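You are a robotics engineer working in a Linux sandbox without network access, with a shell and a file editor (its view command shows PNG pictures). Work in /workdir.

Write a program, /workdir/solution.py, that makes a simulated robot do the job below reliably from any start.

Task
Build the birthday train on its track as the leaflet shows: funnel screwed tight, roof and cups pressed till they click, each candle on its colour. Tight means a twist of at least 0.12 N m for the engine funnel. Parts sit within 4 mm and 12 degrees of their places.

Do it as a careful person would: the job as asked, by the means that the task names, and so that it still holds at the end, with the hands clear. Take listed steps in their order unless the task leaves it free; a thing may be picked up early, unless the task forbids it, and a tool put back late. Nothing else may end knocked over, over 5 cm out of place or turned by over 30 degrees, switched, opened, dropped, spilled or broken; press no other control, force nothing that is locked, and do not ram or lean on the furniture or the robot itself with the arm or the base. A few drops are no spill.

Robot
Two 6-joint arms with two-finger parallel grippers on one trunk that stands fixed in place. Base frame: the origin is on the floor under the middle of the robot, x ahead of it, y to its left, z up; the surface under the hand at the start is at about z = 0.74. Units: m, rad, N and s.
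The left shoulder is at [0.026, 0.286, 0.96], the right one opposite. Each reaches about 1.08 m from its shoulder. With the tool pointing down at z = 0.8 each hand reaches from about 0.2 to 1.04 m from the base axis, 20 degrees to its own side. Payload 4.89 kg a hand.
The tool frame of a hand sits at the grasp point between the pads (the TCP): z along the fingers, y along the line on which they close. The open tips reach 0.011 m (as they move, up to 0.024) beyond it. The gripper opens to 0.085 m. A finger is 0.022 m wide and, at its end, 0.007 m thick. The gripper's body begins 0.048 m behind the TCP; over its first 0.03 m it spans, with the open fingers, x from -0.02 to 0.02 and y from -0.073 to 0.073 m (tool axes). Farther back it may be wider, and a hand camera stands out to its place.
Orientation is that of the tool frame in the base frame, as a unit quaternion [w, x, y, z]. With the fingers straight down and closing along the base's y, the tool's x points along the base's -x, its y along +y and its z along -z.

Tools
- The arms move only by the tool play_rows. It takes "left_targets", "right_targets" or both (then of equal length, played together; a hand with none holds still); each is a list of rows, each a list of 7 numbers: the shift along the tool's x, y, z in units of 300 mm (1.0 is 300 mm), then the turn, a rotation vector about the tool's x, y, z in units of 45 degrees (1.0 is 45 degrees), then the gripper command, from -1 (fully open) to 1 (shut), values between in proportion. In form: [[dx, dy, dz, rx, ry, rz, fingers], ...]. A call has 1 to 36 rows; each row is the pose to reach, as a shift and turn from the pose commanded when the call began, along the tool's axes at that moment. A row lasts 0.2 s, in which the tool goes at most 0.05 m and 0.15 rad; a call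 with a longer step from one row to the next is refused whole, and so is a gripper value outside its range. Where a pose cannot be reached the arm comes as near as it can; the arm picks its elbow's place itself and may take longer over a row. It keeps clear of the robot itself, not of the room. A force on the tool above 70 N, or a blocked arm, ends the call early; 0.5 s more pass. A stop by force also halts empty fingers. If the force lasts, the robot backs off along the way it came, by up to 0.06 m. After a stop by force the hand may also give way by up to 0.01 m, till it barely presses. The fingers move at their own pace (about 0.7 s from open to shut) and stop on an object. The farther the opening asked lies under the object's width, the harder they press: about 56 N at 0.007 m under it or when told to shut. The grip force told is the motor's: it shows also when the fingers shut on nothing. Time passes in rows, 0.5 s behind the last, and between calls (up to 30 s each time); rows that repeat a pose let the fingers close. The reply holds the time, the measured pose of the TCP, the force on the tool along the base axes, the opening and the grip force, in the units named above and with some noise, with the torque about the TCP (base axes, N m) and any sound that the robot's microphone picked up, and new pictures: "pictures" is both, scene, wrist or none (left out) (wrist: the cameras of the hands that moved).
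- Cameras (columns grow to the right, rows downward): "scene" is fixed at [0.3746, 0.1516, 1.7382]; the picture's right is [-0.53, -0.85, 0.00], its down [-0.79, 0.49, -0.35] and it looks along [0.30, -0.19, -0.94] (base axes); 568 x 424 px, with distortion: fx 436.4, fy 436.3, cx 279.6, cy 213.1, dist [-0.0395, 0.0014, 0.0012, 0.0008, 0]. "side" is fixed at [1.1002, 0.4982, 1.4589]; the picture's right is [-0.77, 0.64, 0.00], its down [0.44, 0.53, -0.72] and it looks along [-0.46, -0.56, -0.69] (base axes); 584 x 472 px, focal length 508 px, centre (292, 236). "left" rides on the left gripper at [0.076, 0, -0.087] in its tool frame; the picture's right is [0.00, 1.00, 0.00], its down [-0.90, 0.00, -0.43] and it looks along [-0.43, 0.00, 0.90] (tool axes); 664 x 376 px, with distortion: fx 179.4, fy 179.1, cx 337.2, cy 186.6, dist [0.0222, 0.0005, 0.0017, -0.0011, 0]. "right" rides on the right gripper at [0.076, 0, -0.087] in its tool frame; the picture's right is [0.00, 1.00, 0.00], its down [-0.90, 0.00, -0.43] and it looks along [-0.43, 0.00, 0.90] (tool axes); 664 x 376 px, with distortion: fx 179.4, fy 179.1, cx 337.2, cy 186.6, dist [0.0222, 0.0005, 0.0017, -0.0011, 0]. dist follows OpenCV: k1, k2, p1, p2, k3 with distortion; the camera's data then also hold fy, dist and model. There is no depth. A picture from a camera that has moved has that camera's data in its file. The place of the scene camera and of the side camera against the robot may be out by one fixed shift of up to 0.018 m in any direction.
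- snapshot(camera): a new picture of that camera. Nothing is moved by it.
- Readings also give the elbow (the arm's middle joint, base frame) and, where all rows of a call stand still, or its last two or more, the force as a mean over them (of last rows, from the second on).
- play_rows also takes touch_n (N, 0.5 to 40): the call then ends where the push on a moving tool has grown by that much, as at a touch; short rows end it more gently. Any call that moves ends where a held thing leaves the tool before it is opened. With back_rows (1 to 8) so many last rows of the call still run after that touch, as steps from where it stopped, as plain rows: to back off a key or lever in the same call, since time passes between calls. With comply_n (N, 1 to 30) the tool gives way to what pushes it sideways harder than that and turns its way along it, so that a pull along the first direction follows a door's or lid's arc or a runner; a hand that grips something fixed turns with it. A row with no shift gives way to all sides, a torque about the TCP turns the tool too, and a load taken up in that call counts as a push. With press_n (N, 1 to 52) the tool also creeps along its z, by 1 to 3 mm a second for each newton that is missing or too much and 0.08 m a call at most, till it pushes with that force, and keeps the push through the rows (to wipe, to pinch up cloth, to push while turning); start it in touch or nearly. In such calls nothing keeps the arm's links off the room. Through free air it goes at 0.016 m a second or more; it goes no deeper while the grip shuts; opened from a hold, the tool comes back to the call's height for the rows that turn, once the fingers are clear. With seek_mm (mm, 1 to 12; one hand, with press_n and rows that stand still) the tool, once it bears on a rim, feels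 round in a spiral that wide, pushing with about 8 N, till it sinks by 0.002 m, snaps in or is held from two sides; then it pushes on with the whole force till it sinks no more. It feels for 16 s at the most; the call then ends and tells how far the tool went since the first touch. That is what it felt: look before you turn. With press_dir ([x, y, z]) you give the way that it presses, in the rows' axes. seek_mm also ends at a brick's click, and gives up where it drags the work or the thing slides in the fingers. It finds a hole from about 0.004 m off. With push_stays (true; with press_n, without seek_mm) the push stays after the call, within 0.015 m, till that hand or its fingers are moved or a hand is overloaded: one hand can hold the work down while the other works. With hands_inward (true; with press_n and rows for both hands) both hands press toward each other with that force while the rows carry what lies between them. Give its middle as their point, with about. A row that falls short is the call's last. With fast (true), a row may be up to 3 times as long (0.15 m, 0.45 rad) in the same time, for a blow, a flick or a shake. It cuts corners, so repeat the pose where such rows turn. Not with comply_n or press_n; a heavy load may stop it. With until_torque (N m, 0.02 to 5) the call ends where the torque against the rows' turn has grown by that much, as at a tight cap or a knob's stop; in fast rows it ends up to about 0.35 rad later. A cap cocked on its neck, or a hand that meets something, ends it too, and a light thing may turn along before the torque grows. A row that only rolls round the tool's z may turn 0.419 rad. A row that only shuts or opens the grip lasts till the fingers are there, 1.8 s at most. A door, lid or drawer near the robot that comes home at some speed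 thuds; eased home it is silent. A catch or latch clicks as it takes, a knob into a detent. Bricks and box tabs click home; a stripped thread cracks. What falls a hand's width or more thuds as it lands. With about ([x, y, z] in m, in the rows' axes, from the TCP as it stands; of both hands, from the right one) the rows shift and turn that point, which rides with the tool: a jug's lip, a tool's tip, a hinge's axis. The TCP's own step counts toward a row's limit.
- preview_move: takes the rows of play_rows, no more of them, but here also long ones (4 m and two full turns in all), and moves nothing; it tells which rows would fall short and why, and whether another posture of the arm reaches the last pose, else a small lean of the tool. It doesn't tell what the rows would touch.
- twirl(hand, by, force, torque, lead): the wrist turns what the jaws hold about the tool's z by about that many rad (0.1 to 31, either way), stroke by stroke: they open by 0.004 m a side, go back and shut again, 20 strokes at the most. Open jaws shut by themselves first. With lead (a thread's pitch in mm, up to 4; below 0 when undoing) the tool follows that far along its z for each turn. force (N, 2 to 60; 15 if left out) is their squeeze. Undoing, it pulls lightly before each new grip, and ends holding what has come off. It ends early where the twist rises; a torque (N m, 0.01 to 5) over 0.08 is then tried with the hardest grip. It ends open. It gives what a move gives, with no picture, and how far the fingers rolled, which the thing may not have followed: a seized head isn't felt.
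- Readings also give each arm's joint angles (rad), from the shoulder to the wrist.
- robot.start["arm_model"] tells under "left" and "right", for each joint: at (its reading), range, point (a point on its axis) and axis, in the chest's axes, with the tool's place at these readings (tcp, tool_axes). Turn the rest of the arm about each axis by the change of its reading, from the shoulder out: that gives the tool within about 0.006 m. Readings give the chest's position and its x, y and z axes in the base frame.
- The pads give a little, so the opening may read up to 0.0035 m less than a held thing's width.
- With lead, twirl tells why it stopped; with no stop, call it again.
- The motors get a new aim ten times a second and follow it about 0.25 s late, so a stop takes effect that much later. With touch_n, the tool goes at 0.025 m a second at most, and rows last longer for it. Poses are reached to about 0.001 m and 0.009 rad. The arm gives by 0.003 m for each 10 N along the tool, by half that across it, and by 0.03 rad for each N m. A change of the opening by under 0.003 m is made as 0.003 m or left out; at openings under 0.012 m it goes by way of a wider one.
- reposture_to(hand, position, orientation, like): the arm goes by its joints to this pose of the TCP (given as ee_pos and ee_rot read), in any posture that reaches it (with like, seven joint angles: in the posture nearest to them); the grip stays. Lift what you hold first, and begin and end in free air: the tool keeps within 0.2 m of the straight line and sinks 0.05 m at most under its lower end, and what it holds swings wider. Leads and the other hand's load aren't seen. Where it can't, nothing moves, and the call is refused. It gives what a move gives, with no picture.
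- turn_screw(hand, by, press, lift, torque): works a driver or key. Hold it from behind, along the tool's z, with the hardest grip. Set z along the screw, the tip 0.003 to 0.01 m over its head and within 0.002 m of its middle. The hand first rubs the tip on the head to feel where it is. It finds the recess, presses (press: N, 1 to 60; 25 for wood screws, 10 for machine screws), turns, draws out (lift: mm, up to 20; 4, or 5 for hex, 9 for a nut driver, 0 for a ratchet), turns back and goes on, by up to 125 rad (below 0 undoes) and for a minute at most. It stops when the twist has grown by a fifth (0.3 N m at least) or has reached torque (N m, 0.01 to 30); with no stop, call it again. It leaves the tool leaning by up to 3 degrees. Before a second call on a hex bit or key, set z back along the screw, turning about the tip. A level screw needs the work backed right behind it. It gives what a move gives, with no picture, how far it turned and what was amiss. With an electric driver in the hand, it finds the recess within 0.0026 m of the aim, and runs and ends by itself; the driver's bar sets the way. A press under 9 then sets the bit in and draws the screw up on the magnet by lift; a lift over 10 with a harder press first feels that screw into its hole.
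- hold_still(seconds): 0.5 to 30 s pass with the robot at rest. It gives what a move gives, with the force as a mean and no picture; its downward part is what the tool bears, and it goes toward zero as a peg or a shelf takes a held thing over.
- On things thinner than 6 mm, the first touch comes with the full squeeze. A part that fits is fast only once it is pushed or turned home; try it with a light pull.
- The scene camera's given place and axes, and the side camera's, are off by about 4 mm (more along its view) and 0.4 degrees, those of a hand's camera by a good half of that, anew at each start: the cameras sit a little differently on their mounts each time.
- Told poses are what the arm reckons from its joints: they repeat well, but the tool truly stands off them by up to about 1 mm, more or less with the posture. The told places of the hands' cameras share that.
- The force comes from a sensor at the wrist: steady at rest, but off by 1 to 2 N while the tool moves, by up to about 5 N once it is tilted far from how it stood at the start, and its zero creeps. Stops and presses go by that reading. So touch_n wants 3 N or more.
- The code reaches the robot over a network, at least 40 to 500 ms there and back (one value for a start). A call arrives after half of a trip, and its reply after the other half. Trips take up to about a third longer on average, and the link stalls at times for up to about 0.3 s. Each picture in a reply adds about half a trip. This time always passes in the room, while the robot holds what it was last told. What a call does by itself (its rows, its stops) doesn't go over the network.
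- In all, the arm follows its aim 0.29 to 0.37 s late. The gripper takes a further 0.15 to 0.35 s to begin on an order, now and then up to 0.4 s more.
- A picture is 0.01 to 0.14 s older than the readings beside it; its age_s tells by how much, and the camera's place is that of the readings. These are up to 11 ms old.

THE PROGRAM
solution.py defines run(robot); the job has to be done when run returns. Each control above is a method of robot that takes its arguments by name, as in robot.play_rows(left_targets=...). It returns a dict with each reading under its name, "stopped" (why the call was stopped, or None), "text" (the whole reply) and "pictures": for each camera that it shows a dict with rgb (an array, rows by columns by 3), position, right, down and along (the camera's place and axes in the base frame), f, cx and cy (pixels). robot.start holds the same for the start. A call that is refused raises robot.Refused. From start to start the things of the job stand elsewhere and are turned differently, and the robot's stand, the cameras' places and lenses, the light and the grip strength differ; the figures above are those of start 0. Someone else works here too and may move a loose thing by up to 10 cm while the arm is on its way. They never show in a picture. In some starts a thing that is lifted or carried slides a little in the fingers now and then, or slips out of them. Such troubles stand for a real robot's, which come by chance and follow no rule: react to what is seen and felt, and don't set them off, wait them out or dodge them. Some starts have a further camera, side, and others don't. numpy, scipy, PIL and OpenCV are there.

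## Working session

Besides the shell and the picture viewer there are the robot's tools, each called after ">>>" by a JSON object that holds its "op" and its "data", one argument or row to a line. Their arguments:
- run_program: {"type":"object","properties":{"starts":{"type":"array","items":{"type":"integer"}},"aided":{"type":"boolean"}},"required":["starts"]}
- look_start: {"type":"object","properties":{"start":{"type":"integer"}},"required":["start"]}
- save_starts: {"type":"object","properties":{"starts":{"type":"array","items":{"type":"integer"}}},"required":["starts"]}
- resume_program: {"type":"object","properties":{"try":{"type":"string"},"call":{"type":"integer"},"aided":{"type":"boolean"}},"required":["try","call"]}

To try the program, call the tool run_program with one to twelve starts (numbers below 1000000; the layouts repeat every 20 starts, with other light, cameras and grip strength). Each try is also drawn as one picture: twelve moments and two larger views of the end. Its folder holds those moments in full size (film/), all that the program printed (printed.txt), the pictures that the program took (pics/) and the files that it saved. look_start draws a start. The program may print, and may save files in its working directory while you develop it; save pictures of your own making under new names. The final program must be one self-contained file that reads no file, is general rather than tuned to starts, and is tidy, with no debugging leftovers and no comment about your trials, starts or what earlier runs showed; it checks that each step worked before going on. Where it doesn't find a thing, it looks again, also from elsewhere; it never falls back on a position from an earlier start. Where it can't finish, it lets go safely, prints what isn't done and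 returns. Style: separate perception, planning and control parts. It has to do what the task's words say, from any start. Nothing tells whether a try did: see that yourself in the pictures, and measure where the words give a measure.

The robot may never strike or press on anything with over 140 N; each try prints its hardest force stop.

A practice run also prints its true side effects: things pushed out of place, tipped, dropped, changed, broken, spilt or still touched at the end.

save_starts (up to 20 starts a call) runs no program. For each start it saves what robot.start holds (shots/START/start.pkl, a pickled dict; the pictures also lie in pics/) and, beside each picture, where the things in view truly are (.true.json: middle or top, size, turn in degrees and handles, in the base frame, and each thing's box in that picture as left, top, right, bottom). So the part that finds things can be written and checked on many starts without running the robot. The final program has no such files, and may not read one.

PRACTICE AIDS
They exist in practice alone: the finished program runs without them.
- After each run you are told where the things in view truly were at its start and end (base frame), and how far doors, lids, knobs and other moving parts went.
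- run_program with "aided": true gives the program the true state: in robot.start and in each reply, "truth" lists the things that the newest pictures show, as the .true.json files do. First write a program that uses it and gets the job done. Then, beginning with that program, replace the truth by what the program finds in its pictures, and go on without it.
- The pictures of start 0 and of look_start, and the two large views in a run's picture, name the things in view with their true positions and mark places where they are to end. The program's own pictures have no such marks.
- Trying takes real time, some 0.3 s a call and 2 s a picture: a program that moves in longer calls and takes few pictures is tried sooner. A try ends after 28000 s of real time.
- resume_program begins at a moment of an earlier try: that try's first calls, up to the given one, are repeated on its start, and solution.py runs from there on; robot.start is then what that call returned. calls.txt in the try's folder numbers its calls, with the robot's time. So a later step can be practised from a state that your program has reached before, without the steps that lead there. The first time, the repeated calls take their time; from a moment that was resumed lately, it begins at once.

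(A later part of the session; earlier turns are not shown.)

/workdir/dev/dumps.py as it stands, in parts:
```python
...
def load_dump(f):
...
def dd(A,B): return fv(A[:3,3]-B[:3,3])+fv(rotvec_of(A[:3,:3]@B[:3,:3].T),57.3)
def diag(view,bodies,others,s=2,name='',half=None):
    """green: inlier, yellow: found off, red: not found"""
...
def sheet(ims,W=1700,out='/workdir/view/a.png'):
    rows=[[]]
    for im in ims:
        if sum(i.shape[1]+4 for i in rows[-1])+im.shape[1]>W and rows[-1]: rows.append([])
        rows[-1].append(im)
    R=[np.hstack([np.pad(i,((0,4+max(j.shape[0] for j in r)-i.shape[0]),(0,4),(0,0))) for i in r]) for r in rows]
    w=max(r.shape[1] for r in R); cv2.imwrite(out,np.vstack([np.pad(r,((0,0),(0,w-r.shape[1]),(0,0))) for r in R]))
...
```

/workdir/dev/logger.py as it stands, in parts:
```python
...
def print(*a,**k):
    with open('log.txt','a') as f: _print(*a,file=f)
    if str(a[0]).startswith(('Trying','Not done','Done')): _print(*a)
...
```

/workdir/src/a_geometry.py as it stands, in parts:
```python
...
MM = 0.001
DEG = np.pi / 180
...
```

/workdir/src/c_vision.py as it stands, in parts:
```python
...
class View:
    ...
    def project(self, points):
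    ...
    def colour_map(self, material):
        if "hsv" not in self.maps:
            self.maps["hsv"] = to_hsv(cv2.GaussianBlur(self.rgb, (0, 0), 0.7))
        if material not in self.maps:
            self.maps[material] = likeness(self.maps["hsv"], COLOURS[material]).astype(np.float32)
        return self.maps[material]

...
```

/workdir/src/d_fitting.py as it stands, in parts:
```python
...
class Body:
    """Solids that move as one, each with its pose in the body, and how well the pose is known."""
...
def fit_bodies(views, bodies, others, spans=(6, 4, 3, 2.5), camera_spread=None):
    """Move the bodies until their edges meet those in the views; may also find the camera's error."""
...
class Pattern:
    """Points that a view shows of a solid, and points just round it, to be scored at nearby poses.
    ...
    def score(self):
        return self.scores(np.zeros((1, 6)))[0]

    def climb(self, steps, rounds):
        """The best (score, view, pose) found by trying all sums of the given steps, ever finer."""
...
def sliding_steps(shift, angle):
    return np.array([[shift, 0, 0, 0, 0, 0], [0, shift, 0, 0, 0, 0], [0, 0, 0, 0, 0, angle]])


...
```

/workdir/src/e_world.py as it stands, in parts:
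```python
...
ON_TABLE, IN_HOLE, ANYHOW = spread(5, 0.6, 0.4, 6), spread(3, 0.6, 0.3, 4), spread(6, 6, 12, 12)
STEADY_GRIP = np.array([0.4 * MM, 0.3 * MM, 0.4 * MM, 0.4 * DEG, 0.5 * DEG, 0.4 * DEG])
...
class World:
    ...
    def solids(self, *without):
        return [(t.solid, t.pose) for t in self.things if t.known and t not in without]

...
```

View /workdir/view/a.png

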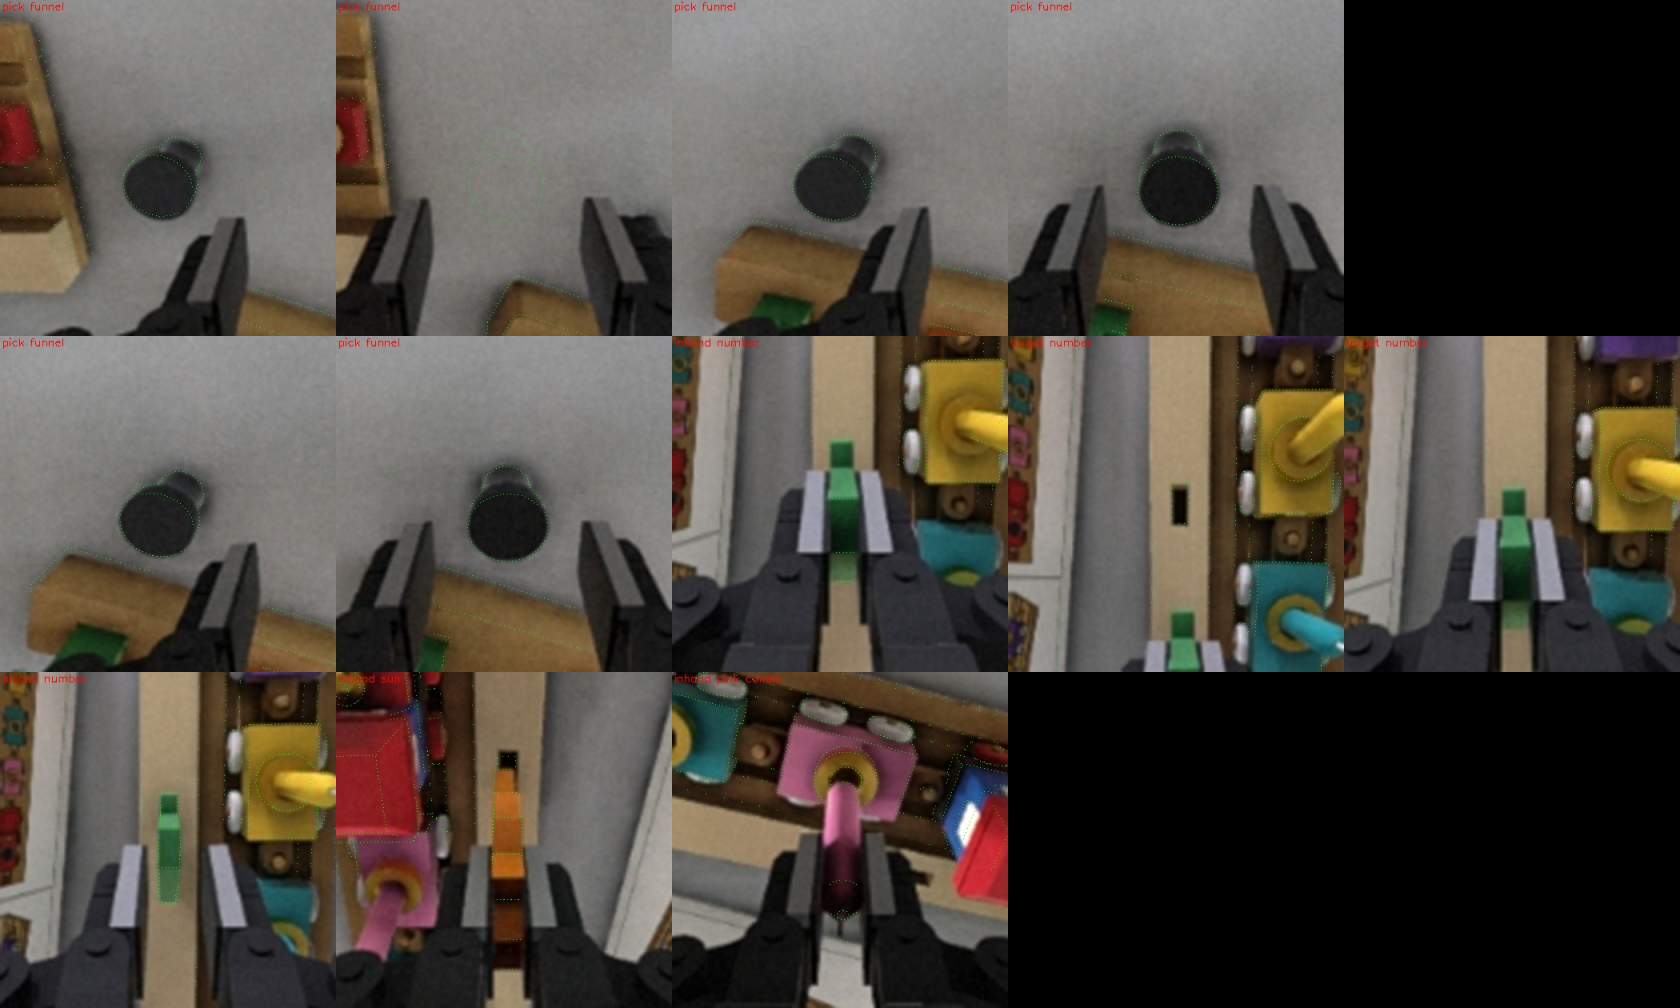

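```bash
cd /workdir; export OMP_NUM_THREADS=1; cat > dev/q6.py <<'E'
exec(open('/workdir/dev/dumps.py').read())
w,N,views,_=load_dump('runs/016_start7/d016_pick_70.pkl'); t=N['funnel']; o=w.solids(t)
p=Pattern(views[-1],t.solid,t.pose,o); print(p.score(),[(g[0],len(g[1]),len(g[2])) for g in p.groups])
s,_,T=p.climb(sliding_steps(4*MM,6*DEG),8); print(s,dd(T,t.pose))
ims=[]
for G in (t.pose,T):
    b=Body([(t.solid,np.eye(4))],G,ON_TABLE); fit_bodies(views,[b],o); print(b.match,dd(b.pose,t.pose))
    ims+=[diag(v,[b],o,4) for v in views]
c=views[-1].project(t.middle).astype(int); m=views[-1].colour_map('black')[c[1]-40:c[1]+40,c[0]-40:c[0]+40]
ims.append(cv2.resize(np.dstack([m*255]*3).astype(np.uint8),None,fx=3,fy=3))
for f in sorted(glob.glob('runs/016_start*/d*inhand*.pkl')):
    pass
import re
for r in (0,7,8,9,11,13):
    fs=sorted(glob.glob(f'runs/016_start{r}/d*inhand*.pkl'))
    w,N,views,held=load_dump(fs[-2]); v=views[0]; v.blockers=v.blockers[:1]
    b=Body([(held.solid,np.eye(4))],held.pose,STEADY_GRIP); fit_bodies([v],[b],w.solids(held)); print(r,held.name,b.confirmed,b.expected)
    ims.append(diag(v,[b],w.solids(held),5,str(r)))
sheet(ims)
E
python dev/q6.py
```

```text
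0.5507592426683005 [(np.str_('black'), 503, 155)]
0.591272376477773 (-6.00 1.00 0.00)(0.00 0.00 -1.50)
0.8026315789473685 (0.97 0.47 -0.14)(0.02 0.11 -0.52)
0.26380368098159507 (-2.88 1.01 0.02)(-0.01 0.02 -1.63)
0 number 7.0 25.0
7 number 5.0 20.0
8 number 4.0 19.0
9 number 20.0 27.0
11 number 20.0 32.0
13 number 69.0 84.0
```

View /workdir/view/a.png

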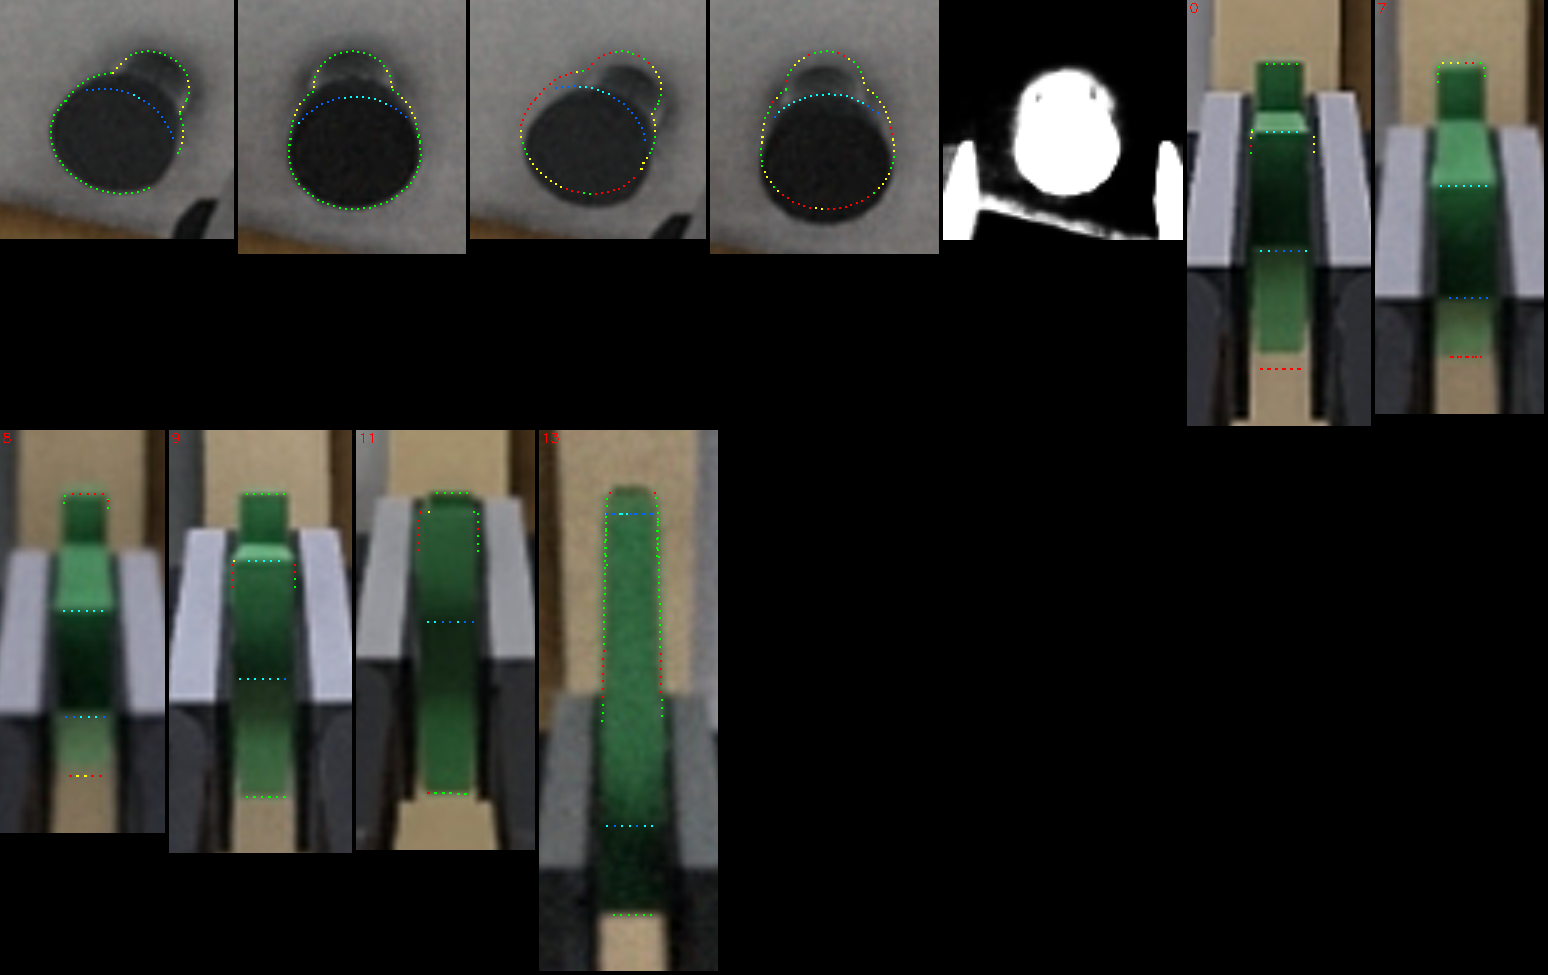

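```bash
cd /workdir; for r in 015_start2 015_start3 015_start5 015_start6 016_start0 016_start8 016_start9 016_start11 016_start13; do echo == $r; grep -A7 -- "-- number" runs/$r/log.txt | grep -v "^  t \|target\|-- " | cut -c1-150; done; echo; grep -c "^  inhand m" runs/016*/log.txt runs/015*/log.txt
```

```text
== 015_start2
  grip right y tilt 0 gap 8.0 F (-0.1 -0.3 1.0) N 58.0 
  inhand *m0.79(0.15 0.30 0.04)(-0.11 -0.00 0.22) m0.52(2.20 0.53 7.78)(-0.51 0.26 0.23) gap 8.0
  felt (0.13 0.10 0.21)(0.17 -0.19 -0.03) F (-0.4 0.1 0.9) M [0.0, -0.03, 0.0] gap 8.0 stopped in row 11 (right hand): touch
  placed m0.96(-2.31 -0.34 0.72)(-0.51 0.95 -1.81)
== 015_start3
  grip left y tilt 20 gap 8.0 F (0.7 -0.5 0.1) N 43.5 
  inhand *m0.57(0.10 0.05 0.07)(-0.03 -0.01 0.01) m0.33(-7.40 0.00 7.85)(-0.00 -7.91 0.00) gap 8.0
  felt (0.09 0.40 12.53)(-0.05 -0.16 -0.27) F (0.5 -0.1 -0.7) M [0.11, 0.03, 0.01] gap 8.0 stopped in row 7 (left hand): touch
  sought (-0.01 0.90 12.13)(-0.13 -0.24 -0.26) F (-0.1 1.0 7.8) M [0.12, 0.19, -0.01] gap 8.0 
  sought (-0.81 0.60 -0.47)(-0.12 -0.73 -0.25) F (0.6 -0.4 0.3) M [0.04, 0.03, 0.01] gap 8.0 the left tool went since the first touch: [-0.001, -0.000
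  placed m0.81(-1.34 0.78 0.52)(0.20 0.44 1.29)
== 015_start5
  grip left y tilt 1 gap 8.0 F (1.0 0.0 -0.5) N 50.0 
  inhand *m0.84(0.07 0.15 -0.04)(-0.10 0.20 0.03) m0.85(0.14 0.19 0.01)(-0.29 0.40 0.02) gap 8.0
  felt (0.09 0.07 0.72)(0.14 -0.12 0.27) F (1.3 0.3 0.1) M [-0.04, 0.17, -0.02] gap 8.0 stopped in row 11 (left hand): touch
  placed m0.94(1.40 -0.40 0.33)(-0.34 -1.25 -0.22)
  grip right y tilt 1 gap 8.0 F (0.2 0.6 -0.3) N 49.5 
  inhand *m0.74(-0.21 0.05 -0.19)(-0.03 0.04 0.01) m0.83(-0.53 0.10 -0.90)(-0.17 -0.93 -0.00) gap 8.0
  felt (-0.90 0.27 13.60)(0.10 -0.29 0.12) F (-1.2 0.3 0.6) M [-0.06, -0.17, -0.03] gap 8.0 stopped in row 6 (right hand): touch
  sought (-0.20 0.17 13.30)(0.18 -0.21 0.12) F (-2.6 -0.6 7.5) M [0.02, -0.05, -0.01] gap 8.0 
  sought (0.40 -0.83 -0.70)(0.43 -0.61 -0.13) F (-0.6 0.0 -0.3) M [0.01, -0.06, -0.02] gap 8.0 the right tool went since the first touch: [0.0007, -0.
  placed m0.94(-0.22 -2.76 -0.35)(-1.35 0.10 0.90)
== 015_start6
  grip left y tilt 10 gap 8.1 F (-0.9 0.1 1.6) N 50.1 STOPOVER
  inhand *m0.70(-0.29 -0.07 -0.22)(0.04 -0.20 -0.02) m0.66(-9.09 0.18 10.27)(-0.21 -12.41 -0.01) gap 8.1
  felt (0.34 -0.15 -0.22)(0.15 -0.04 -0.03) F (-1.6 -0.6 2.7) M [0.06, -0.19, -0.02] gap 8.1 stopped in row 6 (left hand): touch
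  placed m0.91(0.64 -0.82 0.51)(-0.94 -0.23 -1.44)
  grip right y tilt 0 gap 8.1 F (0.0 -0.2 -0.5) N 50.3 
  inhand *m0.77(-0.04 0.02 -0.14)(-0.02 0.18 0.01) m0.76(0.09 -0.01 -0.31)(0.02 0.24 0.01) gap 8.1
  felt (-0.44 -0.25 -0.64)(0.05 -0.06 -0.09) F (-0.1 -0.5 -0.4) M [0.1, 0.0, -0.01] gap 8.1 stopped in row 11 (right hand): touch
  placed m0.91(0.50 -2.29 -0.11)(-0.96 -0.70 -1.18)
== 016_start0
  grip left y tilt 30 gap 8.0 F (0.7 0.8 0.6) N 55.9 
  inhand m0.25(0.10 0.01 0.07)(0.00 0.06 0.00) *m0.67(-3.37 0.00 6.59)(-0.00 1.11 0.00) gap 8.0
  felt (0.26 0.51 12.37)(-0.13 -0.18 0.27) F (0.8 1.0 0.0) M [-0.12, 0.05, -0.09] gap 8.0 stopped in row 7 (left hand): touch
  sought (-0.04 0.81 -0.23)(-0.21 -0.26 0.29) F (0.0 0.9 6.5) M [-0.07, 0.12, -0.07] gap 8.0 
  placed m0.91(1.26 -0.06 0.53)(-0.17 -0.87 0.43)
== 016_start8
  grip left y tilt 20 gap 8.0 F (-1.4 -0.1 0.6) N 39.4 
  inhand *m0.16(-0.00 -0.03 0.01)(0.02 -0.01 -0.01) m0.13(-6.78 0.03 11.71)(-0.03 -4.78 -0.01) gap 8.0
  felt (-0.01 1.33 15.01)(-0.21 -0.20 -0.35) F (-1.1 1.6 0.7) M [0.08, -0.12, 0.02] gap 8.0 stopped in row 6 (left hand): touch
  sought (0.09 1.23 14.91)(-0.07 -0.18 -0.28) F (-2.1 3.3 7.6) M [0.12, -0.02, 0.02] gap 8.0 
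  sought (-0.41 2.83 2.61)(-1.54 -0.68 -0.27) F (-1.7 -0.8 1.3) M [0.03, -0.17, 0.07] gap 8.0 the left tool went since the first touch: [-0.0004, 0.00
  placed m0.81(0.88 0.63 -0.03)(0.39 -0.66 -0.50)
== 016_start9
  grip left y tilt 30 gap 8.1 F (-1.6 0.5 0.3) N 57.8 
  inhand *m0.59(-0.10 -0.01 -0.06)(-0.00 -0.07 -0.00) m0.59(-0.59 0.01 0.45)(-0.02 -0.39 -0.02) gap 8.1
  felt (0.64 0.17 12.93)(-0.06 -0.21 -0.07) F (-1.3 -0.1 0.5) M [-0.08, -0.21, 0.12] gap 8.1 stopped in row 7 (left hand): touch
  sought (0.54 0.37 12.93)(-0.06 -0.25 -0.23) F (-2.6 0.3 8.6) M [-0.07, -0.13, 0.13] gap 8.1 
  sought (-2.26 0.87 -1.07)(-0.40 -1.01 0.06) F (-1.0 0.3 1.8) M [-0.07, -0.12, 0.07] gap 8.1 the left tool went since the first touch: [-0.0027, 0.00
  placed m0.88(0.05 0.05 -0.05)(0.00 -0.15 0.07)
== 016_start11
  grip left y tilt 40 gap 8.0 F (1.1 1.5 -2.1) N 47.0 
  inhand *m0.57(-0.06 -0.02 -0.06)(-0.01 -0.05 -0.01) m0.59(0.37 0.03 -0.57)(-0.12 -0.41 -0.11) gap 8.0
  felt (-0.13 -0.24 0.32)(-0.09 0.13 -0.04) F (1.2 1.7 -1.4) M [-0.34, 0.07, -0.12] gap 8.0 stopped in row 11 (left hand): touch
  placed m0.83(0.41 -0.64 0.45)(-0.53 -0.78 -0.12)
== 016_start13
  grip left y tilt 0 gap 7.9 F (0.0 0.2 0.5) N 43.9 
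  inhand *m0.77(0.11 -0.00 0.05)(0.08 0.00 -0.03) m0.76(0.90 -0.12 0.18)(0.36 1.64 0.00) gap 7.9
  felt (0.02 -0.27 0.10)(-0.26 -0.18 0.02) F (0.0 0.3 1.1) M [-0.08, -0.08, 0.02] gap 7.9 stopped in row 11 (left hand): touch
  placed m0.94(1.62 -0.56 0.62)(-0.97 -1.13 1.16)

runs/016_start0/log.txt:1
runs/016_start10/log.txt:0
runs/016_start11/log.txt:0
runs/016_start12/log.txt:0
runs/016_start13/log.txt:0
runs/016_start7/log.txt:5
runs/016_start8/log.txt:0
runs/016_start9/log.txt:1
runs/015_start0/log.txt:0
runs/015_start2/log.txt:0
runs/015_start3/log.txt:0
runs/015_start4/log.txt:0
runs/015_start5/log.txt:0
runs/015_start6/log.txt:0
```

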